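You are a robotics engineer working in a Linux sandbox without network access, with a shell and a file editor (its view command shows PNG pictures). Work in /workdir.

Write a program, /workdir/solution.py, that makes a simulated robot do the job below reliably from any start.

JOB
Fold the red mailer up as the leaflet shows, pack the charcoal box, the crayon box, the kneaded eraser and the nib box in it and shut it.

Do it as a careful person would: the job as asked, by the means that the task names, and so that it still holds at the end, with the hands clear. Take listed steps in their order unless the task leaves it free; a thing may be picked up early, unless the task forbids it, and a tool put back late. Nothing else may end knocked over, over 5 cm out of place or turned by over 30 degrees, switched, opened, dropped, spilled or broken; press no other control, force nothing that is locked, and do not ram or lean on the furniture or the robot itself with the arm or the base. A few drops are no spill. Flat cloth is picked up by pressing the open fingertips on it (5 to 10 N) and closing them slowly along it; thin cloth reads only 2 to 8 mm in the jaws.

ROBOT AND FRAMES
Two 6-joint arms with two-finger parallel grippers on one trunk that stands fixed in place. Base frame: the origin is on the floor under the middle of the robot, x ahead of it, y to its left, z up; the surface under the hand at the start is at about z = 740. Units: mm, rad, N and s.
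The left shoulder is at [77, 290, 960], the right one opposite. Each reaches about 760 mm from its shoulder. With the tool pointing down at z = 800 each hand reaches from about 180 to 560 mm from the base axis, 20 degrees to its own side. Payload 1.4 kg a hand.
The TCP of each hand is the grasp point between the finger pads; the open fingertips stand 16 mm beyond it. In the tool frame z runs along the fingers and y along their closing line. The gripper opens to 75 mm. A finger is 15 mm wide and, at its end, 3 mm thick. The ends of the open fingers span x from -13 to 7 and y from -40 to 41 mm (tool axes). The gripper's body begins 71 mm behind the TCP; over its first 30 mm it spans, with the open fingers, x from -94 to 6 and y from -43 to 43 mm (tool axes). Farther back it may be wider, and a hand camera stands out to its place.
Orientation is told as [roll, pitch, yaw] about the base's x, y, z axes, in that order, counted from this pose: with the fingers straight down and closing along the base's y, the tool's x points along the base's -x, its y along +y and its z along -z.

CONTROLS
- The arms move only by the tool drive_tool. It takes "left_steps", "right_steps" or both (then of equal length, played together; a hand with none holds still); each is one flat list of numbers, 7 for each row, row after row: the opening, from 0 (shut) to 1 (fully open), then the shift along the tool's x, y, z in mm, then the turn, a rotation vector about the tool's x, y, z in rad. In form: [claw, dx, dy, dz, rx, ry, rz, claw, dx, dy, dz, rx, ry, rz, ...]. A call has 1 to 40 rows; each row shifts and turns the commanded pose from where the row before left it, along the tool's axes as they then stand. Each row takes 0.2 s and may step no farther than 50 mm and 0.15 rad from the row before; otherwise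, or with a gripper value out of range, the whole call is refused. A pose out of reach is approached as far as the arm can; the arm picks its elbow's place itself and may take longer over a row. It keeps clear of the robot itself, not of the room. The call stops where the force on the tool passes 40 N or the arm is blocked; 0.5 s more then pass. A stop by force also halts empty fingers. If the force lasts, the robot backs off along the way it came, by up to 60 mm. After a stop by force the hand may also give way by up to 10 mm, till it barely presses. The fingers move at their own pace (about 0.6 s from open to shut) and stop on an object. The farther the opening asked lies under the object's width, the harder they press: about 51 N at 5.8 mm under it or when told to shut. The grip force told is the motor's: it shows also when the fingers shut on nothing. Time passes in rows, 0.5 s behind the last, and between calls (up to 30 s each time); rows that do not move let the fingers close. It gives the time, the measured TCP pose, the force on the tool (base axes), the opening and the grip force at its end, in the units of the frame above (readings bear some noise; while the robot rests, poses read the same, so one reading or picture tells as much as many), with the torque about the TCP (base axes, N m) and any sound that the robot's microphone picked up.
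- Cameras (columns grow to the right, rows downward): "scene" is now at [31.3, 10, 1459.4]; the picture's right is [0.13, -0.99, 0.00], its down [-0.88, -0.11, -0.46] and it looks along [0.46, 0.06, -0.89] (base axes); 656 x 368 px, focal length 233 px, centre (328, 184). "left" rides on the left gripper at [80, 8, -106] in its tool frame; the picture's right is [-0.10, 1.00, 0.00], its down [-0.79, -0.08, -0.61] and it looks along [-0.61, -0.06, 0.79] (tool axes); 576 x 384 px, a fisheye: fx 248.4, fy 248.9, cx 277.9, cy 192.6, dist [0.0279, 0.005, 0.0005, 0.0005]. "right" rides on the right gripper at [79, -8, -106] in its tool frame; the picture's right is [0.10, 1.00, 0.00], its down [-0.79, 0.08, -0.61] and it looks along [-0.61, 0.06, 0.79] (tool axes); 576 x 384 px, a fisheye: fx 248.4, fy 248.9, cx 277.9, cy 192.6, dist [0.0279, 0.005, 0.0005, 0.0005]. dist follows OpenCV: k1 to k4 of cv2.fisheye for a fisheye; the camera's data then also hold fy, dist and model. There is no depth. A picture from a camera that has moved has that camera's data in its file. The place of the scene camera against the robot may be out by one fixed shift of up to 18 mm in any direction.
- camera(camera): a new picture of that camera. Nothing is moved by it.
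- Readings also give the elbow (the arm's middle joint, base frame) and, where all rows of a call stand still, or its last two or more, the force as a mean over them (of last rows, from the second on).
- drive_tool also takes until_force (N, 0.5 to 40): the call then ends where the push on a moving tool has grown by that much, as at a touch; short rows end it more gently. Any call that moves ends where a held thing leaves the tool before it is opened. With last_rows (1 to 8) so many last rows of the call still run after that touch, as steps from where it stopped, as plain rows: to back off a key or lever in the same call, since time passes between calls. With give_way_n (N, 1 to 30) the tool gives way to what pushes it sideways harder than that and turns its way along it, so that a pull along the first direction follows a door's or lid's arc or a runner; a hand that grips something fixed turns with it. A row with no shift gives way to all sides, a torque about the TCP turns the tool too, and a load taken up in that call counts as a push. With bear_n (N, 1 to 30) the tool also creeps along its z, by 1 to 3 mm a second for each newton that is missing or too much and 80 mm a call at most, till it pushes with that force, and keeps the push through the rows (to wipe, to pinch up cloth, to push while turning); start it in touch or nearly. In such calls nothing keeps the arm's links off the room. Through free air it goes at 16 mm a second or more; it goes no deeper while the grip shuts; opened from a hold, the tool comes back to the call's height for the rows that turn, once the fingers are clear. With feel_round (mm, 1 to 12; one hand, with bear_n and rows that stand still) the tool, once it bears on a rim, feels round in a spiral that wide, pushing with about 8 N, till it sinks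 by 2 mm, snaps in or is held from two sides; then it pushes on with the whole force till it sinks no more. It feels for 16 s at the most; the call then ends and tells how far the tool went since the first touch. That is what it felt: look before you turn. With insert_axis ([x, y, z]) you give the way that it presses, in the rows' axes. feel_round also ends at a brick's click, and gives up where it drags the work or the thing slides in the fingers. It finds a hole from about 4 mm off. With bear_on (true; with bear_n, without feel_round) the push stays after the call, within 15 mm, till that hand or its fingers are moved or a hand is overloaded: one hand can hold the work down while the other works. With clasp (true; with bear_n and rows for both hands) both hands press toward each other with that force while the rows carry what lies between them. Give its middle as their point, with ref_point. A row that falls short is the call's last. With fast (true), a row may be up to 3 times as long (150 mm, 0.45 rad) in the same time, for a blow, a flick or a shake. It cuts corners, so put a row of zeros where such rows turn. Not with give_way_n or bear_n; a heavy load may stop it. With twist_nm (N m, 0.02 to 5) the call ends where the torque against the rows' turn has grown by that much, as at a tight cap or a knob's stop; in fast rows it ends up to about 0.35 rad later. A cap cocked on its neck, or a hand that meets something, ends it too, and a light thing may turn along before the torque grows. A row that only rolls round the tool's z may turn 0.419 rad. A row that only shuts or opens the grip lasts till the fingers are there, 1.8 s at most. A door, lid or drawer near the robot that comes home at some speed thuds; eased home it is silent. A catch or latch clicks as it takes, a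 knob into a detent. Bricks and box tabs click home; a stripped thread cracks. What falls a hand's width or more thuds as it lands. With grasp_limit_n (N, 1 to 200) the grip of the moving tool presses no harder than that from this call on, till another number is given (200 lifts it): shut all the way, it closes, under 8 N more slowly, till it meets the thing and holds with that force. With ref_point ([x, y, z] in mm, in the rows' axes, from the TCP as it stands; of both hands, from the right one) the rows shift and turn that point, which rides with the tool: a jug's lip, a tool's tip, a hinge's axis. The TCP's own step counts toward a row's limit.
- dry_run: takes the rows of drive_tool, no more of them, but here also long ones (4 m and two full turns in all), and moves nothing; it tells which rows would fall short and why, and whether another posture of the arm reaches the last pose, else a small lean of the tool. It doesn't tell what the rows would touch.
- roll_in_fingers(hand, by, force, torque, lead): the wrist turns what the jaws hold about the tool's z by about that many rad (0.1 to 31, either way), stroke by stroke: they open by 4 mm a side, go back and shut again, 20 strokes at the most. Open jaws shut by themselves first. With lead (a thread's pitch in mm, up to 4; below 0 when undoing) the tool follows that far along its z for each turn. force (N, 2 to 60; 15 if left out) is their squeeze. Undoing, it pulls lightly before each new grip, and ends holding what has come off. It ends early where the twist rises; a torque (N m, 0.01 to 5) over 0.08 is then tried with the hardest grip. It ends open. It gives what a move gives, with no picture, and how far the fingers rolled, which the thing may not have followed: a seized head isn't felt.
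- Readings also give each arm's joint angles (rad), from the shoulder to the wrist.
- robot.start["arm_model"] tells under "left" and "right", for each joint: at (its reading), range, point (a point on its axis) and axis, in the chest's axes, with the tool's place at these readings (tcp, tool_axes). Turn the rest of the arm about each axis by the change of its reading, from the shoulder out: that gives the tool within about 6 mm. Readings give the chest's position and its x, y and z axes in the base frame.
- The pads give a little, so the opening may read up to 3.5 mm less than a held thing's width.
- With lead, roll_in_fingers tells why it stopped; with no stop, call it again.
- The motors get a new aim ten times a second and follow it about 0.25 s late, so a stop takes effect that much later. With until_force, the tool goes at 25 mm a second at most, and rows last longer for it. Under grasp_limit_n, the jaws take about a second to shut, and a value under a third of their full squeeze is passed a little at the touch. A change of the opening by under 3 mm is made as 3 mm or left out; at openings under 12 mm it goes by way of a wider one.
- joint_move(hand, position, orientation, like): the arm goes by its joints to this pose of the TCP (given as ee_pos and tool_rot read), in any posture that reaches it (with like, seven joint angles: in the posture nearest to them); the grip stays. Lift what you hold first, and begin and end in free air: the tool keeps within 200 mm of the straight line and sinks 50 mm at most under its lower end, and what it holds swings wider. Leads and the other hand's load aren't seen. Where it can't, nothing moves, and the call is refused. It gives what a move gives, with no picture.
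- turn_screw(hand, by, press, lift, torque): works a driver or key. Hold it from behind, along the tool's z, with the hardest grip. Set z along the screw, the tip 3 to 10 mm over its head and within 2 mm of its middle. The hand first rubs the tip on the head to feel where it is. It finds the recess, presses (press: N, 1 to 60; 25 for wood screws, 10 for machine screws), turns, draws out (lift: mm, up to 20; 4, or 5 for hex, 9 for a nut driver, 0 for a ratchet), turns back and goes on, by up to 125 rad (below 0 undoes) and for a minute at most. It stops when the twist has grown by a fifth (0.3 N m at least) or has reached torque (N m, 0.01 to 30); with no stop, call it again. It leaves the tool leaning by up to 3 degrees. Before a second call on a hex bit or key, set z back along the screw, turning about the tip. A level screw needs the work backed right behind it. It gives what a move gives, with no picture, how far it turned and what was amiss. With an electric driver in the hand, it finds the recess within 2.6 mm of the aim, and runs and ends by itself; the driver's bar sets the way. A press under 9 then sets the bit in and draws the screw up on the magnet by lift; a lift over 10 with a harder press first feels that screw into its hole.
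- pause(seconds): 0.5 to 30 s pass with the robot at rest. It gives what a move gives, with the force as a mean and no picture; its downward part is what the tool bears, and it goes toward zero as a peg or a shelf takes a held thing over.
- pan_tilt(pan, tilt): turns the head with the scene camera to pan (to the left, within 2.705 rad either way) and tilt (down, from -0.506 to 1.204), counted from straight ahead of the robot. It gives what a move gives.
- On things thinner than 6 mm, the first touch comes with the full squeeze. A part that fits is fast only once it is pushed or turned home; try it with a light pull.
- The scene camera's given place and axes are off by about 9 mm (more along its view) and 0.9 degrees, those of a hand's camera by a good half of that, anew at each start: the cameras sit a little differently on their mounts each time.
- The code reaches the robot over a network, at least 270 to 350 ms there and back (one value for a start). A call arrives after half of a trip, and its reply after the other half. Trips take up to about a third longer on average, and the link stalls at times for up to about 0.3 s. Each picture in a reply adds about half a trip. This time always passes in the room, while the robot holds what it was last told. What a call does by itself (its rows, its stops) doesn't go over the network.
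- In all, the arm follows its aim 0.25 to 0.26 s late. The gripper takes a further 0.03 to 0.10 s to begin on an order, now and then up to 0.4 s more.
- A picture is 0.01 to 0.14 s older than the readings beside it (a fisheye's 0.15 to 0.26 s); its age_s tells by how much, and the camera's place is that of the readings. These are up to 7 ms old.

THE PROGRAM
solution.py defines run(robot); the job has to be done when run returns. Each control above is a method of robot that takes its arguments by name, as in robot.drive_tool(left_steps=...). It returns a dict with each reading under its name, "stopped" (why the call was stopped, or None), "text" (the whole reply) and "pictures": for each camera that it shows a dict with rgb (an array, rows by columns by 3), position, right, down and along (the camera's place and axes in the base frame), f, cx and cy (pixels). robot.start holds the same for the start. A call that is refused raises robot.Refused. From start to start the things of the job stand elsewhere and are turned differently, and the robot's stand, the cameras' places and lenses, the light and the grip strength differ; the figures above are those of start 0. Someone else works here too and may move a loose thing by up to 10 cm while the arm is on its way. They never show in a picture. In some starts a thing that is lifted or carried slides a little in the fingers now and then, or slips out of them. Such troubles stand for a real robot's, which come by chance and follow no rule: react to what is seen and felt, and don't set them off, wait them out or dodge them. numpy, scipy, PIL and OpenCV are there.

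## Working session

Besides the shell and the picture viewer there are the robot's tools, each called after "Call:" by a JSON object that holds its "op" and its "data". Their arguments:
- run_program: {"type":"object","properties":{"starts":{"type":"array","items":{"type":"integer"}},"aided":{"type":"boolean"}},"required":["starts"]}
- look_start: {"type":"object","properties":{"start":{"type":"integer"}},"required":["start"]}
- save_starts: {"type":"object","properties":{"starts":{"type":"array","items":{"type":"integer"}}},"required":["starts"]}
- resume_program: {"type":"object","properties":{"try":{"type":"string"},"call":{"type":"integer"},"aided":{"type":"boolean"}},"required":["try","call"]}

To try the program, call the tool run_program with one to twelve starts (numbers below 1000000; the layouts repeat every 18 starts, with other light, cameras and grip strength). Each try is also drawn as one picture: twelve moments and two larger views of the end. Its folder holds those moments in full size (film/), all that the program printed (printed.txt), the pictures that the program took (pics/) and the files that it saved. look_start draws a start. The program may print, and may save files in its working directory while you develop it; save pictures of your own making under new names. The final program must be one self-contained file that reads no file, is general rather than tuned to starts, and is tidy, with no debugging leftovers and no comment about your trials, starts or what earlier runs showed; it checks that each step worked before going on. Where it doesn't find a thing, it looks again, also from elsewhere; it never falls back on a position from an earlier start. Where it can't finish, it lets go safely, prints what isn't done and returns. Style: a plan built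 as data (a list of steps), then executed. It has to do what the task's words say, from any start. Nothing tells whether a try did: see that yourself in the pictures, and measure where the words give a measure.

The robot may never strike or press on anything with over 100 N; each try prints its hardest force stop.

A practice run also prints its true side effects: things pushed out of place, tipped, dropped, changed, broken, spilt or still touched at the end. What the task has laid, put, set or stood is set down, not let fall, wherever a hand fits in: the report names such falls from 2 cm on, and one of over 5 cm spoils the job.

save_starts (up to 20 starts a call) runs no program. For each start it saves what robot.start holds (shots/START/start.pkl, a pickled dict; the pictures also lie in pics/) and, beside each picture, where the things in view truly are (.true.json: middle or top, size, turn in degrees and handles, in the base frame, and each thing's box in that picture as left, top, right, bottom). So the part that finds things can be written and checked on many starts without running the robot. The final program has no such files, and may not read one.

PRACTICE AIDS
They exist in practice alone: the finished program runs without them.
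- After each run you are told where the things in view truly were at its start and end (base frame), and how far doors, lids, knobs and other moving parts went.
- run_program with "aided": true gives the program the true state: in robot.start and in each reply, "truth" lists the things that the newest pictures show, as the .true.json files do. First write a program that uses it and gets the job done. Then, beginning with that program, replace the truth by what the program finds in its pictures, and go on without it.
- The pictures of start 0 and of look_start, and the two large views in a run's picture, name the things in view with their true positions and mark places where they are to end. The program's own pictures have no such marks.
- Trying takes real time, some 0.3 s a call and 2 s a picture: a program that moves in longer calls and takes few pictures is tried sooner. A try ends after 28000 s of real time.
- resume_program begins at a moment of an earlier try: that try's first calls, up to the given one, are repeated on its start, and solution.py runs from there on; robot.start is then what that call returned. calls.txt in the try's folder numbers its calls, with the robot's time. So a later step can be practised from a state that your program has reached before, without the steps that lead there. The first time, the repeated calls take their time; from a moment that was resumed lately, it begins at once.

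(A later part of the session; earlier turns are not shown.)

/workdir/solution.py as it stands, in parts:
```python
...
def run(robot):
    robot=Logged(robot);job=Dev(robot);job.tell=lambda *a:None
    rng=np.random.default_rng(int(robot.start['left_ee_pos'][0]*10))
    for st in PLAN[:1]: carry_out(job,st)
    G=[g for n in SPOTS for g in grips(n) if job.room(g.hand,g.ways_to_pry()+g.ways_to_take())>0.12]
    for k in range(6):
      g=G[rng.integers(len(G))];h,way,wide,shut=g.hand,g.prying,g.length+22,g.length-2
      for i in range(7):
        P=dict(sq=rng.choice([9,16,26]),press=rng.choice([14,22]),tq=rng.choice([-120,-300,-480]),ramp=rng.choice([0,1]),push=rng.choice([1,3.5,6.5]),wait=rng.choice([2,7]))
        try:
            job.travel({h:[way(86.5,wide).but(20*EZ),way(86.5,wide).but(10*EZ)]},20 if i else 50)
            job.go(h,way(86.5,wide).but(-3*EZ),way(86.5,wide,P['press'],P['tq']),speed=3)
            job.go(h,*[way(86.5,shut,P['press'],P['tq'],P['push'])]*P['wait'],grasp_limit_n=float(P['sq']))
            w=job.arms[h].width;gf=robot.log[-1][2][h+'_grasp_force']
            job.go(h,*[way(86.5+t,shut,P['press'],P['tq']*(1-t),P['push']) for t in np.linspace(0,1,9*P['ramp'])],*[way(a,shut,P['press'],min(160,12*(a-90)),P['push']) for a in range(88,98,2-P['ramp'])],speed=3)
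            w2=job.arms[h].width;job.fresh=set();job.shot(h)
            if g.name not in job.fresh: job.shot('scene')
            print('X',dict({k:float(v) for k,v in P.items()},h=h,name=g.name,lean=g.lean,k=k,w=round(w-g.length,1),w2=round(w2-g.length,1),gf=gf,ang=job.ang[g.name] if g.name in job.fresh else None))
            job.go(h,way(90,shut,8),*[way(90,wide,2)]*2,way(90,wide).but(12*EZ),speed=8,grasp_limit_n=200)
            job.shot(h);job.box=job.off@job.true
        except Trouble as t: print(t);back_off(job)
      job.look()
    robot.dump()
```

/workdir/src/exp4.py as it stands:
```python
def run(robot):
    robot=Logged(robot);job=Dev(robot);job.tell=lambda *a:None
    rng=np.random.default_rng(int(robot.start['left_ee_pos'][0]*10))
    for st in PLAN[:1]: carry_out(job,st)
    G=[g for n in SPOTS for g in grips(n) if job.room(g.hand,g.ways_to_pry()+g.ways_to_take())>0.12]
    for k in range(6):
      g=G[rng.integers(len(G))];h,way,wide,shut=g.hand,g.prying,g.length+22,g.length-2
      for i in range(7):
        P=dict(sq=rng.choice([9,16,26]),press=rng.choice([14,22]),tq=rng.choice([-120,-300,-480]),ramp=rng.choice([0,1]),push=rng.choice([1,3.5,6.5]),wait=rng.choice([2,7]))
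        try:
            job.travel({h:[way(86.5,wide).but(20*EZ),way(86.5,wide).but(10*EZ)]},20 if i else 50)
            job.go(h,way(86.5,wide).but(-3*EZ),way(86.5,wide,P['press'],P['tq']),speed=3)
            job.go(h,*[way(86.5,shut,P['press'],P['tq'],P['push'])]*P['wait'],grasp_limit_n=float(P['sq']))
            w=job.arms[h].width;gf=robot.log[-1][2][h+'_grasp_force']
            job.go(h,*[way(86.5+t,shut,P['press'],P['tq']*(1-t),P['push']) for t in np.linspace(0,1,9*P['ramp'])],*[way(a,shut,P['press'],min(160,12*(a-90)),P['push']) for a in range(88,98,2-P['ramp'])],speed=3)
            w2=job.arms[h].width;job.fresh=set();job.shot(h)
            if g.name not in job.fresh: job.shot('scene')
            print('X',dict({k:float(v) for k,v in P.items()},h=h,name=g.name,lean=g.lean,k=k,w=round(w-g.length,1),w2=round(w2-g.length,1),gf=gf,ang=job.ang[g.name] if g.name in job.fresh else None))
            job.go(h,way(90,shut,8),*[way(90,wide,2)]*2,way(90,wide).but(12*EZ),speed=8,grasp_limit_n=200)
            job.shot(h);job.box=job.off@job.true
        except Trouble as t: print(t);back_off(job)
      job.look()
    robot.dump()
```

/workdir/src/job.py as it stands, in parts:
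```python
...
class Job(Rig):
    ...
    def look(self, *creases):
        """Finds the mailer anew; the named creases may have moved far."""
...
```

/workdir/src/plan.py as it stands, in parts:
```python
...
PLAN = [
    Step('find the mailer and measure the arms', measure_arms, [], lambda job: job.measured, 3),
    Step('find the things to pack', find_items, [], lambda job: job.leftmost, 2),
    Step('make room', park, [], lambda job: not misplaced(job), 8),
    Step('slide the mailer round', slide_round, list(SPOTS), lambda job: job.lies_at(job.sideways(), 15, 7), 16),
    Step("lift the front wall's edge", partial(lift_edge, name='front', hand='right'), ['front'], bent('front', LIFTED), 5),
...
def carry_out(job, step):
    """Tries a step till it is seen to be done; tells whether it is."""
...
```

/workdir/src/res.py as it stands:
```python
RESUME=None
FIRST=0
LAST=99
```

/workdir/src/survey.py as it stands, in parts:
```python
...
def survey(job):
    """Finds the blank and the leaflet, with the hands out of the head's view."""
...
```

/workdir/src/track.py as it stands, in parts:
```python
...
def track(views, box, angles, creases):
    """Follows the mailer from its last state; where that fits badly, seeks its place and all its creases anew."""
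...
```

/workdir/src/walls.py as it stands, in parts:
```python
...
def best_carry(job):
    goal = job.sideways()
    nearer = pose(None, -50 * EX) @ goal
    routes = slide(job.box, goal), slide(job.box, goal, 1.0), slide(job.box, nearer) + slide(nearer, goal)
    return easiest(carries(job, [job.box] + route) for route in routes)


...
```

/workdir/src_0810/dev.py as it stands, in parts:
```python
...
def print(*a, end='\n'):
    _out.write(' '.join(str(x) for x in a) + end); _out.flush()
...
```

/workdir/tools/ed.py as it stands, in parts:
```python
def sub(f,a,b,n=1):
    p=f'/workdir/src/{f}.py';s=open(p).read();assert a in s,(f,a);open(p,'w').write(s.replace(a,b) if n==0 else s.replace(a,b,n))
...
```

Call:
{"op": "run_program", "data": {"starts": [2,8,11,16], "aided": true}}

```text
start 2: the program crashed; ended at 0 s after 0 calls; force stops 0; side effects: none; picture: runs/081_start2/film.png
truly, at the start (base frame, mm): red mailer middle [465.0, 150.0, 741.0], turned -43.0 degrees; charcoal box middle [525.0, 444.0, 748.0], turned 3.0 degrees; red mailer inside top [468.0, 153.0, 743.0], turned -43.0 degrees; crayon box middle [671.0, -55.0, 748.0], turned 101.0 degrees; kneaded eraser middle [395.0, 415.0, 748.0], turned -29.0 degrees; nib box middle [432.0, -204.0, 748.0], turned -159.0 degrees; red mailer left wall top middle [352.0, 255.0, 741.0], turned to -0.0 degrees (shut 90.0, open 0.0); red mailer left inner wall middle [330.0, 275.0, 741.0], turned to -0.0 degrees (shut 90.0, open 0.0); red mailer left outer wall middle [373.0, 235.0, 741.0], turned to -0.0 degrees (shut 90.0, open 0.0); red mailer left front ear middle [327.0, 174.0, 741.0], turned to -0.0 degrees (shut 90.0, open 0.0); red mailer left back ear middle [431.0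, 286.0, 741.0], turned to 0.0 degrees (shut 90.0, open 0.0); red mailer front wall middle [412.0, 93.0, 741.0], turned to 0.0 degrees (shut 90.0, open 0.0); red mailer left lid wing middle [493.0, 335.0, 741.0], turned to 0.0 degrees (shut 90.0, open 0.0); red mailer back wall middle [518.0, 207.0, 741.0], turned to -0.0 degrees (shut 90.0, open 0.0); red mailer right front ear middle [498.0, 14.0, 741.0], turned to -0.0 degrees (shut 90.0, open 0.0); red mailer lid middle [570.0, 262.0, 741.0], turned to -0.0 degrees (shut 90.0, open 0.0)
truly, at the end (base frame, mm): red mailer middle [465.0, 150.0, 741.0], turned -43.0 degrees; charcoal box middle [525.0, 444.0, 748.0], turned 3.0 degrees; red mailer inside top [468.0, 153.0, 743.0], turned -43.0 degrees; crayon box middle [671.0, -55.0, 748.0], turned 101.0 degrees; kneaded eraser middle [395.0, 415.0, 748.0], turned -29.0 degrees; nib box middle [432.0, -204.0, 748.0], turned -159.0 degrees; red mailer left wall top middle [352.0, 255.0, 741.0], turned to -0.0 degrees (shut 90.0, open 0.0); red mailer left inner wall middle [330.0, 275.0, 741.0], turned to -0.0 degrees (shut 90.0, open 0.0); red mailer left outer wall middle [373.0, 235.0, 741.0], turned to -0.0 degrees (shut 90.0, open 0.0); red mailer left front ear middle [327.0, 174.0, 741.0], turned to -0.0 degrees (shut 90.0, open 0.0); red mailer left back ear middle [431.0, 286.0, 741.0], turned to 0.0 degrees (shut 90.0, open 0.0); red mailer front wall middle [412.0, 93.0, 741.0], turned to 0.0 degrees (shut 90.0, open 0.0); red mailer left lid wing middle [493.0, 335.0, 741.0], turned to 0.0 degrees (shut 90.0, open 0.0); red mailer back wall middle [518.0, 207.0, 741.0], turned to -0.0 degrees (shut 90.0, open 0.0); red mailer right front ear middle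 [498.0, 14.0, 741.0], turned to -0.0 degrees (shut 90.0, open 0.0); red mailer lid middle [570.0, 262.0, 741.0], turned to -0.0 degrees (shut 90.0, open 0.0)
truly, parts that move: red mailer left wall top turns from 90 (shut) to 0 (open) degrees: -0 at the start, -0 to -0 on the way, -0 at the end; red mailer left inner wall turns from 90 (shut) to 0 (open) degrees: -0 at the start, -0 to -0 on the way, -0 at the end; red mailer left outer wall turns from 90 (shut) to 0 (open) degrees: -0 at the start, -0 to -0 on the way, -0 at the end; red mailer left front ear turns from 90 (shut) to 0 (open) degrees: -0 at the start, -0 to -0 on the way, -0 at the end; red mailer left back ear turns from 90 (shut) to 0 (open) degrees: 0 at the start, 0 to 0 on the way, 0 at the end; red mailer front wall turns from 90 (shut) to 0 (open) degrees: 0 at the start, 0 to 0 on the way, 0 at the end; red mailer left lid wing turns from 90 (shut) to 0 (open) degrees: 0 at the start, 0 to 0 on the way, 0 at the end; red mailer back wall turns from 90 (shut) to 0 (open) degrees: -0 at the start, -0 to -0 on the way, -0 at the end
Traceback (most recent call last):
  File "solution.py", line 1931, in run
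    for st in PLAN[:1]: carry_out(job,st)
                        ~~~~~~~~~^^^^^^^^
  File "solution.py", line 1806, in carry_out
    job.begin(step)
    ~~~~~~~~~^^^^^^
  File "solution.py", line 1879, in begin
    s.step=PLAN.index(step);s.r.states[s.n()]=s.state()
                                              ~~~~~~~^^
  File "solution.py", line 1884, in state
    return _pk.dumps(st)
           ~~~~~~~~~^^^^
AttributeError: Can't get local object 'run.<locals>.<lambda>'

start 8: the program crashed; ended at 0 s after 0 calls; force stops 0; side effects: none; picture: runs/081_start8/film.png
truly, at the start (base frame, mm): red mailer middle [409.0, 67.0, 741.0], turned 111.0 degrees; charcoal box middle [368.0, 353.0, 748.0], turned 37.0 degrees; red mailer inside top [405.0, 65.0, 743.0], turned 111.0 degrees; crayon box middle [407.0, -269.0, 748.0], turned 60.0 degrees; kneaded eraser middle [481.0, 293.0, 748.0], turned 76.0 degrees; nib box middle [485.0, -312.0, 748.0], turned -100.0 degrees; red mailer left lid wing middle [302.0, -88.0, 741.0], turned to 0.0 degrees (shut 90.0, open 0.0); red mailer right inner wall middle [343.0, 239.0, 741.0], turned to 0.0 degrees (shut 90.0, open 0.0); red mailer right wall top middle [353.0, 211.0, 741.0], turned to 0.0 degrees (shut 90.0, open 0.0); red mailer right outer wall middle [364.0, 184.0, 741.0], turned to -0.0 degrees (shut 90.0, open 0.0); red mailer left back ear middle [379.0, -70.0, 741.0], turned to 0.0 degrees (shut 90.0, open 0.0); red mailer right back ear middle [295.0, 149.0, 741.0], turned to 0.0 degrees (shut 90.0, open 0.0); red mailer right front ear middle [438.0, 204.0, 741.0], turned to -0.0 degrees (shut 90.0, open 0.0); red mailer lid middle [264.0, 12.0, 741.0], turned to -0.0 degrees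 (shut 90.0, open 0.0); red mailer left outer wall middle [453.0, -50.0, 741.0], turned to -0.0 degrees (shut 90.0, open 0.0); red mailer left wall top middle [464.0, -78.0, 741.0], turned to -0.0 degrees (shut 90.0, open 0.0)
truly, at the end (base frame, mm): red mailer middle [409.0, 67.0, 741.0], turned 111.0 degrees; charcoal box middle [368.0, 353.0, 748.0], turned 37.0 degrees; red mailer inside top [405.0, 65.0, 743.0], turned 111.0 degrees; crayon box middle [407.0, -269.0, 748.0], turned 60.0 degrees; kneaded eraser middle [481.0, 293.0, 748.0], turned 76.0 degrees; nib box middle [485.0, -312.0, 748.0], turned -100.0 degrees; red mailer left lid wing middle [302.0, -88.0, 741.0], turned to 0.0 degrees (shut 90.0, open 0.0); red mailer right inner wall middle [343.0, 239.0, 741.0], turned to 0.0 degrees (shut 90.0, open 0.0); red mailer right wall top middle [353.0, 211.0, 741.0], turned to 0.0 degrees (shut 90.0, open 0.0); red mailer right outer wall middle [364.0, 184.0, 741.0], turned to -0.0 degrees (shut 90.0, open 0.0); red mailer left back ear middle [379.0, -70.0, 741.0], turned to 0.0 degrees (shut 90.0, open 0.0); red mailer right back ear middle [295.0, 149.0, 741.0], turned to 0.0 degrees (shut 90.0, open 0.0); red mailer right front ear middle [438.0, 204.0, 741.0], turned to -0.0 degrees (shut 90.0, open 0.0); red mailer lid middle [264.0, 12.0, 741.0], turned to -0.0 degrees (shut 90.0, open 0.0); red mailer left outer wall middle [453.0, -50.0, 741.0], turned to -0.0 degrees (shut 90.0, open 0.0); red mailer left wall top middle [464.0, -78.0, 741.0], turned to -0.0 degrees (shut 90.0, open 0.0)
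truly, parts that move: red mailer left lid wing turns from 90 (shut) to 0 (open) degrees: 0 at the start, 0 to 0 on the way, 0 at the end; red mailer right inner wall turns from 90 (shut) to 0 (open) degrees: 0 at the start, 0 to 0 on the way, 0 at the end; red mailer right wall top turns from 90 (shut) to 0 (open) degrees: 0 at the start, 0 to 0 on the way, 0 at the end; red mailer right outer wall turns from 90 (shut) to 0 (open) degrees: -0 at the start, -0 to -0 on the way, -0 at the end; red mailer left back ear turns from 90 (shut) to 0 (open) degrees: 0 at the start, 0 to 0 on the way, 0 at the end; red mailer right back ear turns from 90 (shut) to 0 (open) degrees: 0 at the start, 0 to 0 on the way, 0 at the end; red mailer right front ear turns from 90 (shut) to 0 (open) degrees: -0 at the start, -0 to -0 on the way, -0 at the end; red mailer lid turns from 90 (shut) to 0 (open) degrees: -0 at the start, -0 to -0 on the way, -0 at the end
Traceback (most recent call last):
  File "solution.py", line 1931, in run
    for st in PLAN[:1]: carry_out(job,st)
                        ~~~~~~~~~^^^^^^^^
  File "solution.py", line 1806, in carry_out
    job.begin(step)
    ~~~~~~~~~^^^^^^
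  File "solution.py", line 1879, in begin
    s.step=PLAN.index(step);s.r.states[s.n()]=s.state()
                                              ~~~~~~~^^
  File "solution.py", line 1884, in state
    return _pk.dumps(st)
           ~~~~~~~~~^^^^
AttributeError: Can't get local object 'run.<locals>.<lambda>'

start 11: the program crashed; ended at 0 s after 0 calls; force stops 0; side effects: none; picture: runs/081_start11/film.png
truly, at the start (base frame, mm): red mailer middle [428.0, -80.0, 741.0], turned -77.0 degrees; charcoal box middle [513.0, 135.0, 748.0], turned 9.0 degrees; red mailer inside top [432.0, -79.0, 743.0], turned -77.0 degrees; crayon box middle [339.0, -297.0, 748.0], turned 67.0 degrees; kneaded eraser middle [397.0, 182.0, 748.0], turned 20.0 degrees; nib box middle [619.0, -235.0, 748.0], turned -18.0 degrees; bent leg middle [359.0, -733.0, 751.0], turned -95.0 degrees; red mailer right front ear middle [379.0, -211.0, 741.0], turned to -0.0 degrees (shut 90.0, open 0.0); straight arm middle [489.0, -671.0, 747.0], turned -84.0 degrees; red mailer right inner wall middle [469.0, -259.0, 741.0], turned to 0.0 degrees (shut 90.0, open 0.0); red mailer right wall top middle [462.0, -231.0, 741.0], turned to -0.0 degrees (shut 90.0, open 0.0); red mailer left inner wall middle [387.0, 99.0, 741.0], turned to 0.0 degrees (shut 90.0, open 0.0); red mailer right outer wall middle [456.0, -202.0, 741.0], turned to -0.0 degrees (shut 90.0, open 0.0); red mailer left wall top middle [394.0, 71.0, 741.0], turned to -0.0 degrees (shut 90.0, open 0.0)
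truly, at the end (base frame, mm): red mailer middle [428.0, -80.0, 741.0], turned -77.0 degrees; charcoal box middle [513.0, 135.0, 748.0], turned 9.0 degrees; red mailer inside top [432.0, -79.0, 743.0], turned -77.0 degrees; crayon box middle [339.0, -297.0, 748.0], turned 67.0 degrees; kneaded eraser middle [397.0, 182.0, 748.0], turned 20.0 degrees; nib box middle [619.0, -235.0, 748.0], turned -18.0 degrees; bent leg middle [359.0, -733.0, 751.0], turned -95.0 degrees; red mailer right front ear middle [379.0, -211.0, 741.0], turned to -0.0 degrees (shut 90.0, open 0.0); straight arm middle [489.0, -671.0, 747.0], turned -84.0 degrees; red mailer right inner wall middle [469.0, -259.0, 741.0], turned to 0.0 degrees (shut 90.0, open 0.0); red mailer right wall top middle [462.0, -231.0, 741.0], turned to -0.0 degrees (shut 90.0, open 0.0); red mailer left inner wall middle [387.0, 99.0, 741.0], turned to 0.0 degrees (shut 90.0, open 0.0); red mailer right outer wall middle [456.0, -202.0, 741.0], turned to -0.0 degrees (shut 90.0, open 0.0); red mailer left wall top middle [394.0, 71.0, 741.0], turned to -0.0 degrees (shut 90.0, open 0.0)
truly, parts that move: red mailer right front ear turns from 90 (shut) to 0 (open) degrees: -0 at the start, -0 to -0 on the way, -0 at the end; red mailer right inner wall turns from 90 (shut) to 0 (open) degrees: 0 at the start, 0 to 0 on the way, 0 at the end; red mailer right wall top turns from 90 (shut) to 0 (open) degrees: -0 at the start, -0 to -0 on the way, -0 at the end; red mailer left inner wall turns from 90 (shut) to 0 (open) degrees: 0 at the start, 0 to 0 on the way, 0 at the end; red mailer right outer wall turns from 90 (shut) to 0 (open) degrees: -0 at the start, -0 to -0 on the way, -0 at the end; red mailer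 left wall top turns from 90 (shut) to 0 (open) degrees: -0 at the start, -0 to -0 on the way, -0 at the end
Traceback (most recent call last):
  File "solution.py", line 1931, in run
    for st in PLAN[:1]: carry_out(job,st)
                        ~~~~~~~~~^^^^^^^^
  File "solution.py", line 1806, in carry_out
    job.begin(step)
    ~~~~~~~~~^^^^^^
  File "solution.py", line 1879, in begin
    s.step=PLAN.index(step);s.r.states[s.n()]=s.state()
                                              ~~~~~~~^^
  File "solution.py", line 1884, in state
    return _pk.dumps(st)
           ~~~~~~~~~^^^^
AttributeError: Can't get local object 'run.<locals>.<lambda>'

start 16: the program crashed; ended at 0 s after 0 calls; force stops 0; side effects: none; picture: runs/081_start16/film.png
truly, at the start (base frame, mm): red mailer middle [329.0, -65.0, 741.0], turned -67.0 degrees; charcoal box middle [449.0, 250.0, 748.0], turned 47.0 degrees; red mailer inside top [333.0, -64.0, 743.0], turned -67.0 degrees; crayon box middle [503.0, -308.0, 748.0], turned 82.0 degrees; kneaded eraser middle [566.0, 144.0, 748.0], turned -131.0 degrees; nib box middle [347.0, -343.0, 748.0], turned 138.0 degrees; red mailer right front ear middle [305.0, -203.0, 741.0], turned to -0.0 degrees (shut 90.0, open 0.0); red mailer front wall middle [258.0, -96.0, 741.0], turned to 0.0 degrees (shut 90.0, open 0.0); red mailer right outer wall middle [378.0, -180.0, 741.0], turned to -0.0 degrees (shut 90.0, open 0.0); red mailer right wall top middle [390.0, -208.0, 741.0], turned to -0.0 degrees (shut 90.0, open 0.0); red mailer right inner wall middle [402.0, -234.0, 741.0], turned to 0.0 degrees (shut 90.0, open 0.0); red mailer right back ear middle [446.0, -143.0, 741.0], turned to 0.0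 degrees (shut 90.0, open 0.0); red mailer back wall middle [401.0, -35.0, 741.0], turned to -0.0 degrees (shut 90.0, open 0.0); red mailer left front ear middle [213.0, 12.0, 741.0], turned to -0.0 degrees (shut 90.0, open 0.0); red mailer left outer wall middle [280.0, 50.0, 741.0], turned to -0.0 degrees (shut 90.0, open 0.0); red mailer right lid wing middle [514.0, -102.0, 741.0], turned to 0.0 degrees (shut 90.0, open 0.0)
truly, at the end (base frame, mm): red mailer middle [329.0, -65.0, 741.0], turned -67.0 degrees; charcoal box middle [449.0, 250.0, 748.0], turned 47.0 degrees; red mailer inside top [333.0, -64.0, 743.0], turned -67.0 degrees; crayon box middle [503.0, -308.0, 748.0], turned 82.0 degrees; kneaded eraser middle [566.0, 144.0, 748.0], turned -131.0 degrees; nib box middle [347.0, -343.0, 748.0], turned 138.0 degrees; red mailer right front ear middle [305.0, -203.0, 741.0], turned to -0.0 degrees (shut 90.0, open 0.0); red mailer front wall middle [258.0, -96.0, 741.0], turned to 0.0 degrees (shut 90.0, open 0.0); red mailer right outer wall middle [378.0, -180.0, 741.0], turned to -0.0 degrees (shut 90.0, open 0.0); red mailer right wall top middle [390.0, -208.0, 741.0], turned to -0.0 degrees (shut 90.0, open 0.0); red mailer right inner wall middle [402.0, -234.0, 741.0], turned to 0.0 degrees (shut 90.0, open 0.0); red mailer right back ear middle [446.0, -143.0, 741.0], turned to 0.0 degrees (shut 90.0, open 0.0); red mailer back wall middle [401.0, -35.0, 741.0], turned to -0.0 degrees (shut 90.0, open 0.0); red mailer left front ear middle [213.0, 12.0, 741.0], turned to -0.0 degrees (shut 90.0, open 0.0); red mailer left outer wall middle [280.0, 50.0, 741.0], turned to -0.0 degrees (shut 90.0, open 0.0); red mailer right lid wing middle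 [514.0, -102.0, 741.0], turned to 0.0 degrees (shut 90.0, open 0.0)
truly, parts that move: red mailer right front ear turns from 90 (shut) to 0 (open) degrees: -0 at the start, -0 to -0 on the way, -0 at the end; red mailer front wall turns from 90 (shut) to 0 (open) degrees: 0 at the start, 0 to 0 on the way, 0 at the end; red mailer right outer wall turns from 90 (shut) to 0 (open) degrees: -0 at the start, -0 to -0 on the way, -0 at the end; red mailer right wall top turns from 90 (shut) to 0 (open) degrees: -0 at the start, -0 to -0 on the way, -0 at the end; red mailer right inner wall turns from 90 (shut) to 0 (open) degrees: 0 at the start, 0 to 0 on the way, 0 at the end; red mailer right back ear turns from 90 (shut) to 0 (open) degrees: 0 at the start, 0 to 0 on the way, 0 at the end; red mailer back wall turns from 90 (shut) to 0 (open) degrees: -0 at the start, -0 to -0 on the way, -0 at the end; red mailer left front ear turns from 90 (shut) to 0 (open) degrees: -0 at the start, -0 to -0 on the way, -0 at the end
Traceback (most recent call last):
  File "solution.py", line 1931, in run
    for st in PLAN[:1]: carry_out(job,st)
                        ~~~~~~~~~^^^^^^^^
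  File "solution.py", line 1806, in carry_out
    job.begin(step)
    ~~~~~~~~~^^^^^^
  File "solution.py", line 1879, in begin
    s.step=PLAN.index(step);s.r.states[s.n()]=s.state()
                                              ~~~~~~~^^
  File "solution.py", line 1884, in state
    return _pk.dumps(st)
           ~~~~~~~~~^^^^
AttributeError: Can't get local object 'run.<locals>.<lambda>'
```

```bash
cd /workdir; cat > /tmp/a.py <<'E'
import glob,numpy as np
D=[]
for d in sorted(glob.glob('/workdir/runs/081*')):
    f=glob.glob(d+'/out.txt') or [d+'/printed.txt']
    D+=[dict(eval(l[2:]),st=d[-2:]) for l in open(f[0]) if l.startswith('X ')]
print(len(D),sum(x['ang'] is None for x in D))
D=[x for x in D if x['ang'] is not None]
print(np.histogram([x['ang'] for x in D],[-9,1,3,5,8,11,15,50])[0])
for k in ('sq','press','tq','ramp','push','wait','lean','name','st'):
    print(k,{v:'%d/%d'%(sum(x['ang']>3 for x in D if x[k]==v),sum(x[k]==v for x in D)) for v in sorted({x[k] for x in D})})
for x in D:
    if x['ang']<=3: print(*x.values())
E
python /tmp/a.py
```

```text
0 0
[0 0 0 0 0 0 0]
sq {}
press {}
tq {}
ramp {}
push {}
wait {}
lean {}
name {}
st {}
```

```bash
cd /workdir && sed -i 's/;job.tell=lambda \*a:None//' src/exp4.py && cat src/dev.py | head -40 && ./build.sh kin.py cam.py model.py calib.py shape.py eyes.py track.py spot.py arm.py flap.py job.py survey.py walls.py sides.py lid.py items.py plan.py dev.py res.py devjob.py exp4.py && python tools/push.py "[3,13,16]"
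```

```text
import pickle as _pk


class Logged:
    def __init__(self, robot):
        self.r = robot; self.start = robot.start; self.Refused = robot.Refused
        self.log = [('start', {}, self._slim(robot.start))]; self.notes = []; self.states = {}

    def _slim(self, r):
        r = dict(r)
        r['pictures'] = {c: {k: v for k, v in p.items() if k != 'rgb'} for c, p in r.get('pictures', {}).items()}
        return r

    def __getattr__(self, name):
        def f(**kw):
            try:
                r = getattr(self.r, name)(**kw)
            except self.Refused as e:
                self.log.append((name, kw, {'refused': str(e), 'pictures': {}}))
                raise
            self.log.append((name, kw, self._slim(r)))
            return r
        return f

    def note(self, *a):
        self.notes.append((len(self.log) - 1,) + a)

    def dump(self):
        _pk.dump((self.log, self.notes), open('log.pkl', 'wb')); _pk.dump(self.states, open('states.pkl', 'wb'))


_out = open('out.txt', 'w')


def print(*a, end='\n'):
    _out.write(' '.join(str(x) for x in a) + end); _out.flush()
np.set_printoptions(suppress=True, linewidth=200)
3 191 655 (381, -101, -129) [0.24] r wing R 18(378, -98, -122) [0.33] r wing R 32(360, -75, -56) [0.22] r front ear R 0(360, -75, -41) [0.22] l tuck 32(410, -75, 10)
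13 245 680 (415, -44, -172) [0.47] r tuck 18(400, -57, 158) [0.23] l front 32(388, -68, 121) [0.15] r front ear L 32(430, -75, 25) [0.55] l tuck 0(430, -75, 10)
16 209 670 (361, -51, -67) [0.13] r front ear R 0(374, -73, -39) [0.31] l tuck 32(425, -75, 10)
```

Call:
{"op": "run_program", "data": {"starts": [2,8,11,16], "aided": true}}

```text
start 2: the program crashed; ended at 157 s after 65 calls; force stops 0; side effects: none; picture: runs/082_start2/film.png
truly, at the start (base frame, mm): red mailer middle [465.0, 150.0, 741.0], turned -43.0 degrees; charcoal box middle [525.0, 444.0, 748.0], turned 3.0 degrees; red mailer inside top [468.0, 153.0, 743.0], turned -43.0 degrees; crayon box middle [671.0, -55.0, 748.0], turned 101.0 degrees; kneaded eraser middle [395.0, 415.0, 748.0], turned -29.0 degrees; nib box middle [432.0, -204.0, 748.0], turned -159.0 degrees; red mailer left wall top middle [352.0, 255.0, 741.0], turned to -0.0 degrees (shut 90.0, open 0.0); red mailer left inner wall middle [330.0, 275.0, 741.0], turned to -0.0 degrees (shut 90.0, open 0.0); red mailer left outer wall middle [373.0, 235.0, 741.0], turned to -0.0 degrees (shut 90.0, open 0.0); red mailer left front ear middle [327.0, 174.0, 741.0], turned to -0.0 degrees (shut 90.0, open 0.0); red mailer left back ear middle [431.0, 286.0, 741.0], turned to 0.0 degrees (shut 90.0, open 0.0); red mailer front wall middle [412.0, 93.0, 741.0], turned to 0.0 degrees (shut 90.0, open 0.0); red mailer left lid wing middle [493.0, 335.0, 741.0], turned to 0.0 degrees (shut 90.0, open 0.0); red mailer back wall middle [518.0, 207.0, 741.0], turned to -0.0 degrees (shut 90.0, open 0.0); red mailer right front ear middle [498.0, 14.0, 741.0], turned to -0.0 degrees (shut 90.0, open 0.0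); red mailer lid middle [570.0, 262.0, 741.0], turned to -0.0 degrees (shut 90.0, open 0.0)
truly, at the end (base frame, mm): red mailer middle [469.0, 153.0, 742.0], turned -43.0 degrees; red mailer inside top [471.0, 156.0, 743.0], turned -43.0 degrees; crayon box middle [671.0, -55.0, 748.0], turned 101.0 degrees; kneaded eraser middle [395.0, 415.0, 748.0], turned -29.0 degrees; nib box middle [432.0, -204.0, 748.0], turned -159.0 degrees; red mailer front wall middle [415.0, 96.0, 742.0], turned to 0.1 degrees (shut 90.0, open 0.0); red mailer left front ear middle [331.0, 178.0, 742.0], turned to 0.0 degrees (shut 90.0, open 0.0); red mailer left outer wall middle [378.0, 239.0, 742.0], turned to 0.1 degrees (shut 90.0, open 0.0); red mailer left wall top middle [356.0, 259.0, 742.0], turned to -0.0 degrees (shut 90.0, open 0.0); red mailer right front ear middle [501.0, 16.0, 742.0], turned to 0.0 degrees (shut 90.0, open 0.0); red mailer left inner wall middle [335.0, 279.0, 742.0], turned to -0.0 degrees (shut 90.0, open 0.0); red mailer back wall middle [522.0, 209.0, 742.0], turned to -0.0 degrees (shut 90.0, open 0.0); red mailer left back ear middle [436.0, 289.0, 742.0], turned to 0.1 degrees (shut 90.0, open 0.0); red mailer right outer wall middle [559.0, 67.0, 742.0], turned to 0.1 degrees (shut 90.0, open 0.0); red mailer right wall top middle [581.0, 46.0, 742.0], turned to -0.0 degrees (shut 90.0, open 0.0); red mailer right back ear middle [606.0, 128.0, 742.0], turned to 0.0 degrees (shut 90.0, open 0.0)
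truly, parts that move: red mailer left wall top turns from 90 (shut) to 0 (open) degrees: -0 at the start, -0 to -0 on the way, -0 at the end; red mailer left inner wall turns from 90 (shut) to 0 (open) degrees: -0 at the start, -0 to -0 on the way, -0 at the end; red mailer left outer wall turns from 90 (shut) to 0 (open) degrees: -0 at the start, -0 to 0.1 on the way, 0.1 at the end; red mailer left front ear turns from 90 (shut) to 0 (open) degrees: -0 at the start, -0 to -0 on the way, 0 at the end; red mailer left back ear turns from 90 (shut) to 0 (open) degrees: 0 at the start, 0 to 0.1 on the way, 0.1 at the end; red mailer front wall turns from 90 (shut) to 0 (open) degrees: 0 at the start, 0 to 10 on the way, 0.1 at the end; red mailer left lid wing turns from 90 (shut) to 0 (open) degrees: 0 at the start, 0 to 0 on the way, 0 at the end; red mailer back wall turns from 90 (shut) to 0 (open) degrees: -0 at the start, -0 to -0 on the way, -0 at the end
Traceback (most recent call last):
  File "solution.py", line 1947, in run
    job.shot(h);job.box=job.off@job.true
                        ~~~~~~~^~~~~~~~~
ValueError: matmul: Input operand 0 does not have enough dimensions (has 0, gufunc core with signature (n?,k),(k,m?)->(n?,m?) requires 1)

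start 8: the program crashed; ended at 160 s after 65 calls; force stops 0; side effects: none; picture: runs/082_start8/film.png
truly, at the start (base frame, mm): red mailer middle [409.0, 67.0, 741.0], turned 111.0 degrees; charcoal box middle [368.0, 353.0, 748.0], turned 37.0 degrees; red mailer inside top [405.0, 65.0, 743.0], turned 111.0 degrees; crayon box middle [407.0, -269.0, 748.0], turned 60.0 degrees; kneaded eraser middle [481.0, 293.0, 748.0], turned 76.0 degrees; nib box middle [485.0, -312.0, 748.0], turned -100.0 degrees; red mailer left lid wing middle [302.0, -88.0, 741.0], turned to 0.0 degrees (shut 90.0, open 0.0); red mailer right inner wall middle [343.0, 239.0, 741.0], turned to 0.0 degrees (shut 90.0, open 0.0); red mailer right wall top middle [353.0, 211.0, 741.0], turned to 0.0 degrees (shut 90.0, open 0.0); red mailer right outer wall middle [364.0, 184.0, 741.0], turned to -0.0 degrees (shut 90.0, open 0.0); red mailer left back ear middle [379.0, -70.0, 741.0], turned to 0.0 degrees (shut 90.0, open 0.0); red mailer right back ear middle [295.0, 149.0, 741.0], turned to 0.0 degrees (shut 90.0, open 0.0); red mailer right front ear middle [438.0, 204.0, 741.0], turned to -0.0 degrees (shut 90.0, open 0.0); red mailer lid middle [264.0, 12.0, 741.0], turned to -0.0 degrees (shut 90.0, open 0.0); red mailer left outer wall middle [453.0, -50.0, 741.0], turned to -0.0 degrees (shut 90.0, open 0.0); red mailer left wall top middle [464.0, -78.0, 741.0], turned to -0.0 degrees (shut 90.0, open 0.0)
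truly, at the end (base frame, mm): red mailer middle [407.0, 71.0, 742.0], turned 112.0 degrees; charcoal box middle [368.0, 353.0, 748.0], turned 37.0 degrees; red mailer inside top [403.0, 70.0, 743.0], turned 112.0 degrees; crayon box middle [407.0, -269.0, 748.0], turned 60.0 degrees; kneaded eraser middle [481.0, 293.0, 748.0], turned 76.0 degrees; nib box middle [485.0, -312.0, 748.0], turned -100.0 degrees; red mailer left front ear middle [522.0, -8.0, 742.0], turned to 0.0 degrees (shut 90.0, open 0.0); red mailer left outer wall middle [454.0, -44.0, 742.0], turned to 0.1 degrees (shut 90.0, open 0.0); red mailer left wall top middle [466.0, -72.0, 742.0], turned to 0.0 degrees (shut 90.0, open 0.0); red mailer left inner wall middle [477.0, -99.0, 742.0], turned to -0.0 degrees (shut 90.0, open 0.0); red mailer front wall middle [479.0, 101.0, 742.0], turned to -0.0 degrees (shut 90.0, open 0.0); red mailer left back ear middle [381.0, -66.0, 742.0], turned to 0.1 degrees (shut 90.0, open 0.0); red mailer back wall middle [335.0, 42.0, 742.0], turned to -0.0 degrees (shut 90.0, open 0.0); red mailer left lid wing middle [304.0, -86.0, 742.0], turned to 0.0 degrees (shut 90.0, open 0.0); red mailer right front ear middle [434.0, 209.0, 742.0], turned to 0.0 degrees (shut 90.0, open 0.0); red mailer lid middle [264.0, 13.0, 741.0], turned to 0.0 degrees (shut 90.0, open 0.0)
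truly, parts that move: red mailer left lid wing turns from 90 (shut) to 0 (open) degrees: 0 at the start, 0 to 0 on the way, 0 at the end; red mailer right inner wall turns from 90 (shut) to 0 (open) degrees: 0 at the start, 0 to 0 on the way, 0 at the end; red mailer right wall top turns from 90 (shut) to 0 (open) degrees: 0 at the start, 0 to 0 on the way, 0 at the end; red mailer right outer wall turns from 90 (shut) to 0 (open) degrees: -0 at the start, -0 to -0 on the way, -0 at the end; red mailer left back ear turns from 90 (shut) to 0 (open) degrees: 0 at the start, 0 to 0.1 on the way, 0.1 at the end; red mailer right back ear turns from 90 (shut) to 0 (open) degrees: 0 at the start, 0 to 0 on the way, 0 at the end; red mailer right front ear turns from 90 (shut) to 0 (open) degrees: -0 at the start, -0 to -0 on the way, 0 at the end; red mailer lid turns from 90 (shut) to 0 (open) degrees: -0 at the start, -0 to -0 on the way, 0 at the end
Traceback (most recent call last):
  File "solution.py", line 1947, in run
    job.shot(h);job.box=job.off@job.true
                        ~~~~~~~^~~~~~~~~
ValueError: matmul: Input operand 0 does not have enough dimensions (has 0, gufunc core with signature (n?,k),(k,m?)->(n?,m?) requires 1)

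start 11: the program crashed; ended at 165 s after 65 calls; force stops 0; side effects: none; picture: runs/082_start11/film.png
truly, at the start (base frame, mm): red mailer middle [428.0, -80.0, 741.0], turned -77.0 degrees; charcoal box middle [513.0, 135.0, 748.0], turned 9.0 degrees; red mailer inside top [432.0, -79.0, 743.0], turned -77.0 degrees; crayon box middle [339.0, -297.0, 748.0], turned 67.0 degrees; kneaded eraser middle [397.0, 182.0, 748.0], turned 20.0 degrees; nib box middle [619.0, -235.0, 748.0], turned -18.0 degrees; bent leg middle [359.0, -733.0, 751.0], turned -95.0 degrees; red mailer right front ear middle [379.0, -211.0, 741.0], turned to -0.0 degrees (shut 90.0, open 0.0); straight arm middle [489.0, -671.0, 747.0], turned -84.0 degrees; red mailer right inner wall middle [469.0, -259.0, 741.0], turned to 0.0 degrees (shut 90.0, open 0.0); red mailer right wall top middle [462.0, -231.0, 741.0], turned to -0.0 degrees (shut 90.0, open 0.0); red mailer left inner wall middle [387.0, 99.0, 741.0], turned to 0.0 degrees (shut 90.0, open 0.0); red mailer right outer wall middle [456.0, -202.0, 741.0], turned to -0.0 degrees (shut 90.0, open 0.0); red mailer left wall top middle [394.0, 71.0, 741.0], turned to -0.0 degrees (shut 90.0, open 0.0)
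truly, at the end (base frame, mm): red mailer middle [428.0, -75.0, 742.0], turned -79.0 degrees; charcoal box middle [513.0, 135.0, 748.0], turned 9.0 degrees; red mailer inside top [432.0, -74.0, 743.0], turned -79.0 degrees; crayon box middle [339.0, -297.0, 748.0], turned 67.0 degrees; kneaded eraser middle [397.0, 182.0, 748.0], turned 20.0 degrees; nib box middle [619.0, -235.0, 748.0], turned -18.0 degrees; red mailer right front ear middle [377.0, -205.0, 742.0], turned to 0.0 degrees (shut 90.0, open 0.0); red mailer right outer wall middle [453.0, -197.0, 742.0], turned to 0.0 degrees (shut 90.0, open 0.0); red mailer right wall top middle [459.0, -226.0, 742.0], turned to -0.0 degrees (shut 90.0, open 0.0); red mailer right inner wall middle [465.0, -255.0, 742.0], turned to 0.0 degrees (shut 90.0, open 0.0); red mailer front wall middle [352.0, -90.0, 742.0], turned to -0.0 degrees (shut 90.0, open 0.0); red mailer right back ear middle [527.0, -174.0, 742.0], turned to 0.0 degrees (shut 90.0, open 0.0); red mailer back wall middle [505.0, -59.0, 742.0], turned to 0.0 degrees (shut 90.0, open 0.0); red mailer right lid wing middle [602.0, -148.0, 742.0], turned to 0.0 degrees (shut 90.0, open 0.0); red mailer left front ear middle [330.0, 25.0, 742.0], turned to 0.0 degrees (shut 90.0, open 0.0); red mailer lid middle [580.0, -44.0, 742.0], turned to -0.0 degrees (shut 90.0, open 0.0)
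truly, parts that move: red mailer right front ear turns from 90 (shut) to 0 (open) degrees: -0 at the start, -0 to -0 on the way, 0 at the end; red mailer right inner wall turns from 90 (shut) to 0 (open) degrees: 0 at the start, 0 to 0 on the way, 0 at the end; red mailer right wall top turns from 90 (shut) to 0 (open) degrees: -0 at the start, -0 to -0 on the way, -0 at the end; red mailer left inner wall turns from 90 (shut) to 0 (open) degrees: 0 at the start, 0 to 0 on the way, 0 at the end; red mailer right outer wall turns from 90 (shut) to 0 (open) degrees: -0 at the start, -0 to -0 on the way, 0 at the end; red mailer left wall top turns from 90 (shut) to 0 (open) degrees: -0 at the start, -0 to -0 on the way, -0 at the end; red mailer front wall turns from 90 (shut) to 0 (open) degrees: 0 at the start, 0 to 0 on the way, -0 at the end; red mailer right back ear turns from 90 (shut) to 0 (open) degrees: 0 at the start, 0 to 0 on the way, 0 at the end
Traceback (most recent call last):
  File "solution.py", line 1947, in run
    job.shot(h);job.box=job.off@job.true
                        ~~~~~~~^~~~~~~~~
ValueError: matmul: Input operand 0 does not have enough dimensions (has 0, gufunc core with signature (n?,k),(k,m?)->(n?,m?) requires 1)

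start 16: the program crashed; ended at 171 s after 65 calls; force stops 0; side effects: none; picture: runs/082_start16/film.png
truly, at the start (base frame, mm): red mailer middle [329.0, -65.0, 741.0], turned -67.0 degrees; charcoal box middle [449.0, 250.0, 748.0], turned 47.0 degrees; red mailer inside top [333.0, -64.0, 743.0], turned -67.0 degrees; crayon box middle [503.0, -308.0, 748.0], turned 82.0 degrees; kneaded eraser middle [566.0, 144.0, 748.0], turned -131.0 degrees; nib box middle [347.0, -343.0, 748.0], turned 138.0 degrees; red mailer right front ear middle [305.0, -203.0, 741.0], turned to -0.0 degrees (shut 90.0, open 0.0); red mailer front wall middle [258.0, -96.0, 741.0], turned to 0.0 degrees (shut 90.0, open 0.0); red mailer right outer wall middle [378.0, -180.0, 741.0], turned to -0.0 degrees (shut 90.0, open 0.0); red mailer right wall top middle [390.0, -208.0, 741.0], turned to -0.0 degrees (shut 90.0, open 0.0); red mailer right inner wall middle [402.0, -234.0, 741.0], turned to 0.0 degrees (shut 90.0, open 0.0); red mailer right back ear middle [446.0, -143.0, 741.0], turned to 0.0 degrees (shut 90.0, open 0.0); red mailer back wall middle [401.0, -35.0, 741.0], turned to -0.0 degrees (shut 90.0, open 0.0); red mailer left front ear middle [213.0, 12.0, 741.0], turned to -0.0 degrees (shut 90.0, open 0.0); red mailer left outer wall middle [280.0, 50.0, 741.0], turned to -0.0 degrees (shut 90.0, open 0.0); red mailer right lid wing middle [514.0, -102.0, 741.0], turned to 0.0 degrees (shut 90.0, open 0.0)
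truly, at the end (base frame, mm): red mailer middle [321.0, -52.0, 742.0], turned -65.0 degrees; charcoal box middle [449.0, 250.0, 748.0], turned 47.0 degrees; red mailer inside top [325.0, -51.0, 743.0], turned -65.0 degrees; crayon box middle [503.0, -308.0, 748.0], turned 82.0 degrees; kneaded eraser middle [566.0, 144.0, 748.0], turned -131.0 degrees; nib box middle [347.0, -343.0, 748.0], turned 138.0 degrees; red mailer right lid wing middle [506.0, -84.0, 742.0], turned to 0.1 degrees (shut 90.0, open 0.0); red mailer right back ear middle [439.0, -127.0, 742.0], turned to 0.1 degrees (shut 90.0, open 0.0); red mailer lid middle [462.0, 12.0, 742.0], turned to 0.0 degrees (shut 90.0, open 0.0); red mailer tuck flap middle [528.0, 42.0, 742.0], turned to 0.1 degrees (shut 90.0, open 0.0); red mailer back wall middle [392.0, -20.0, 742.0], turned to -0.0 degrees (shut 90.0, open 0.0); red mailer right outer wall middle [373.0, -166.0, 742.0], turned to 0.0 degrees (shut 90.0, open 0.0); red mailer right wall top middle [385.0, -193.0, 742.0], turned to 0.0 degrees (shut 90.0, open 0.0); red mailer right inner wall middle [397.0, -220.0, 742.0], turned to -0.0 degrees (shut 90.0, open 0.0); red mailer left lid wing middle [418.0, 109.0, 742.0], turned to 0.0 degrees (shut 90.0, open 0.0); red mailer right front ear middle [300.0, -191.0, 742.0], turned to 0.0 degrees (shut 90.0, open 0.0)
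truly, parts that move: red mailer right front ear turns from 90 (shut) to 0 (open) degrees: -0 at the start, -0 to -0 on the way, 0 at the end; red mailer front wall turns from 90 (shut) to 0 (open) degrees: 0 at the start, 0 to 0 on the way, 0 at the end; red mailer right outer wall turns from 90 (shut) to 0 (open) degrees: -0 at the start, -0 to -0 on the way, 0 at the end; red mailer right wall top turns from 90 (shut) to 0 (open) degrees: -0 at the start, -0 to -0 on the way, 0 at the end; red mailer right inner wall turns from 90 (shut) to 0 (open) degrees: 0 at the start, 0 to 0 on the way, -0 at the end; red mailer right back ear turns from 90 (shut) to 0 (open) degrees: 0 at the start, 0 to 0.1 on the way, 0.1 at the end; red mailer back wall turns from 90 (shut) to 0 (open) degrees: -0 at the start, -0 to -0 on the way, -0 at the end; red mailer left front ear turns from 90 (shut) to 0 (open) degrees: -0 at the start, -0 to -0 on the way, -0 at the end
Traceback (most recent call last):
  File "solution.py", line 1947, in run
    job.shot(h);job.box=job.off@job.true
                        ~~~~~~~^~~~~~~~~
ValueError: matmul: Input operand 0 does not have enough dimensions (has 0, gufunc core with signature (n?,k),(k,m?)->(n?,m?) requires 1)
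```

```bash
cd /workdir; sed -i 's/081/082/' /tmp/a.py; cp /tmp/a.py tools/pryx.py; python /tmp/a.py | head -50
```

```text
4 0
[1 0 0 1 1 1 0]
sq {9.0: '2/2', 16.0: '1/1', 26.0: '0/1'}
press {14.0: '2/2', 22.0: '1/2'}
tq {-480.0: '0/1', -300.0: '1/1', -120.0: '2/2'}
ramp {0.0: '2/3', 1.0: '1/1'}
push {1.0: '1/1', 3.5: '1/1', 6.5: '1/2'}
wait {2.0: '2/2', 7.0: '1/2'}
lean {0: '1/2', 32: '2/2'}
name {'front': '1/1', 'front ear L': '1/1', 'front ear R': '0/1', 'wing R': '1/1'}
st {'11': '0/1', '16': '1/1', 't2': '1/1', 't8': '1/1'}
26.0 22.0 -480.0 0.0 6.5 7.0 right front ear R 0 0 6.3 -3.2 21.7 0.0 11
```

```bash
cd /workdir && python - <<'E'
import sys;sys.path.insert(0,'tools')
from ed import *
sub('exp4','    for st in PLAN[:1]: carry_out(job,st)\n','    if not RESUME: carry_out(job,PLAN[0])\n    job.look();first=best_carry(job)[0]\n')
sub('exp4','range(6)','range(9)')
sub('exp4','g=G[rng.integers(len(G))]','g=first if k<4 and RESUME else G[rng.integers(len(G))]')
E
python tools/res.py 79/16 152; cat > x.sh <<'E'
#!/bin/bash
# x.sh EXP [run call]
cd /workdir; python tools/res.py $2 $3; ./build.sh kin.py cam.py model.py calib.py shape.py eyes.py track.py spot.py arm.py flap.py job.py survey.py walls.py sides.py lid.py items.py plan.py dev.py res.py devjob.py $1.py
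E
chmod +x x.sh; ./x.sh exp4 79/16 152; python -m pyflakes solution.py 2>&1 | head -5
```

```text
python3.13: No module named pyflakes
```

Call:
{"op": "resume_program", "data": {"try": "079_start16", "call": 152, "aided": true}}

```text
start 16: the program crashed; ended at 414 s after 0 calls; force stops 0; side effects: none; picture: runs/083_start16/film.png
truly, at the start (base frame, mm): red mailer middle [329.0, -65.0, 741.0], turned -67.0 degrees; charcoal box middle [449.0, 250.0, 748.0], turned 47.0 degrees; red mailer inside top [333.0, -64.0, 743.0], turned -67.0 degrees; crayon box middle [503.0, -308.0, 748.0], turned 82.0 degrees; kneaded eraser middle [566.0, 144.0, 748.0], turned -131.0 degrees; nib box middle [347.0, -343.0, 748.0], turned 138.0 degrees; red mailer right front ear middle [305.0, -203.0, 741.0], turned to -0.0 degrees (shut 90.0, open 0.0); red mailer front wall middle [258.0, -96.0, 741.0], turned to 0.0 degrees (shut 90.0, open 0.0); red mailer right outer wall middle [378.0, -180.0, 741.0], turned to -0.0 degrees (shut 90.0, open 0.0); red mailer right wall top middle [390.0, -208.0, 741.0], turned to -0.0 degrees (shut 90.0, open 0.0); red mailer right inner wall middle [402.0, -234.0, 741.0], turned to 0.0 degrees (shut 90.0, open 0.0); red mailer right back ear middle [446.0, -143.0, 741.0], turned to 0.0 degrees (shut 90.0, open 0.0); red mailer back wall middle [401.0, -35.0, 741.0], turned to -0.0 degrees (shut 90.0, open 0.0); red mailer left front ear middle [213.0, 12.0, 741.0], turned to -0.0 degrees (shut 90.0, open 0.0); red mailer left outer wall middle [280.0, 50.0, 741.0], turned to -0.0 degrees (shut 90.0, open 0.0); red mailer right lid wing middle [514.0, -102.0, 741.0], turned to 0.0 degrees (shut 90.0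, open 0.0)
truly, at the end (base frame, mm): red mailer middle [339.0, -92.0, 742.0], turned -32.0 degrees; charcoal box middle [459.0, 294.0, 748.0], turned -1.0 degrees; red mailer inside top [341.0, -89.0, 743.0], turned -32.0 degrees; crayon box middle [522.0, -327.0, 748.0], turned -1.0 degrees; kneaded eraser middle [566.0, 144.0, 748.0], turned -131.0 degrees; nib box middle [348.0, -383.0, 748.0], turned -151.0 degrees; red mailer right front ear middle [393.0, -218.0, 754.0], turned to 33.3 degrees (shut 90.0, open 0.0); red mailer front wall middle [297.0, -158.0, 742.0], turned to 0.2 degrees (shut 90.0, open 0.0); red mailer right outer wall middle [444.0, -159.0, 742.0], turned to 0.0 degrees (shut 90.0, open 0.0); red mailer right wall top middle [469.0, -175.0, 742.0], turned to -0.0 degrees (shut 90.0, open 0.0); red mailer right inner wall middle [494.0, -191.0, 742.0], turned to -0.0 degrees (shut 90.0, open 0.0); red mailer left lid wing middle [333.0, 96.0, 742.0], turned to 0.1 degrees (shut 90.0, open 0.0); red mailer tuck flap middle [461.0, 100.0, 742.0], turned to 0.1 degrees (shut 90.0, open 0.0); red mailer right back ear middle [479.0, -90.0, 742.0], turned to 0.1 degrees (shut 90.0, open 0.0); red mailer left front ear middle [199.0, -94.0, 742.0], turned to 0.2 degrees (shut 90.0, open 0.0); red mailer lid middle [422.0, 38.0, 742.0], turned to 0.0 degrees (shut 90.0, open 0.0)
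truly, parts that move: red mailer right front ear turns from 90 (shut) to 0 (open) degrees: -0 at the start, -0 to 65 on the way, 33.3 at the end; red mailer front wall turns from 90 (shut) to 0 (open) degrees: 0 at the start, -0.1 to 0.2 on the way, 0.2 at the end; red mailer right outer wall turns from 90 (shut) to 0 (open) degrees: -0 at the start, -0 to -0 on the way, 0 at the end; red mailer right wall top turns from 90 (shut) to 0 (open) degrees: -0 at the start, -0 to -0 on the way, -0 at the end; red mailer right inner wall turns from 90 (shut) to 0 (open) degrees: 0 at the start, 0 to 0 on the way, -0 at the end; red mailer right back ear turns from 90 (shut) to 0 (open) degrees: 0 at the start, 0 to 0.1 on the way, 0.1 at the end; red mailer back wall turns from 90 (shut) to 0 (open) degrees: -0 at the start, -0 to -0 on the way, -0 at the end; red mailer left front ear turns from 90 (shut) to 0 (open) degrees: -0 at the start, -0 to 0.2 on the way, 0.2 at the end
Traceback (most recent call last):
  File "solution.py", line 1929, in run
    robot=Logged(robot);job=Dev(robot)
                            ~~~^^^^^^^
  File "solution.py", line 1868, in __init__
    Job.__init__(s,robot); s.r=robot; s.off=None; s.true=None; s.ang={}; s.things={}; s.fresh=set(); s.shots=[]; s.looks=[]; s.step=0; s.told={}
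    ~~~~~~~~~~~~^^^^^^^^^
  File "solution.py", line 883, in __init__
    super().__init__(robot)
    ~~~~~~~~~~~~~~~~^^^^^^^
  File "solution.py", line 716, in __init__
    self.arms = {hand: Arm(hand, robot.start) for hand in HANDS}
                       ~~~^^^^^^^^^^^^^^^^^^^
  File "solution.py", line 656, in __init__
    self.mount = inv(self.reading) @ camera_pose(reply['pictures'][hand])
                                                 ~~~~~~~~~~~~~~~~~^^^^^^
KeyError: 'left'
```

```bash
cd /workdir; sed -i 's/082/083/;s/,.st.):/,"k"):/' tools/pryx.py; python tools/pryx.py | head -50
```

```text
0 0
[0 0 0 0 0 0 0]
sq {}
press {}
tq {}
ramp {}
push {}
wait {}
lean {}
name {}
k {}
```

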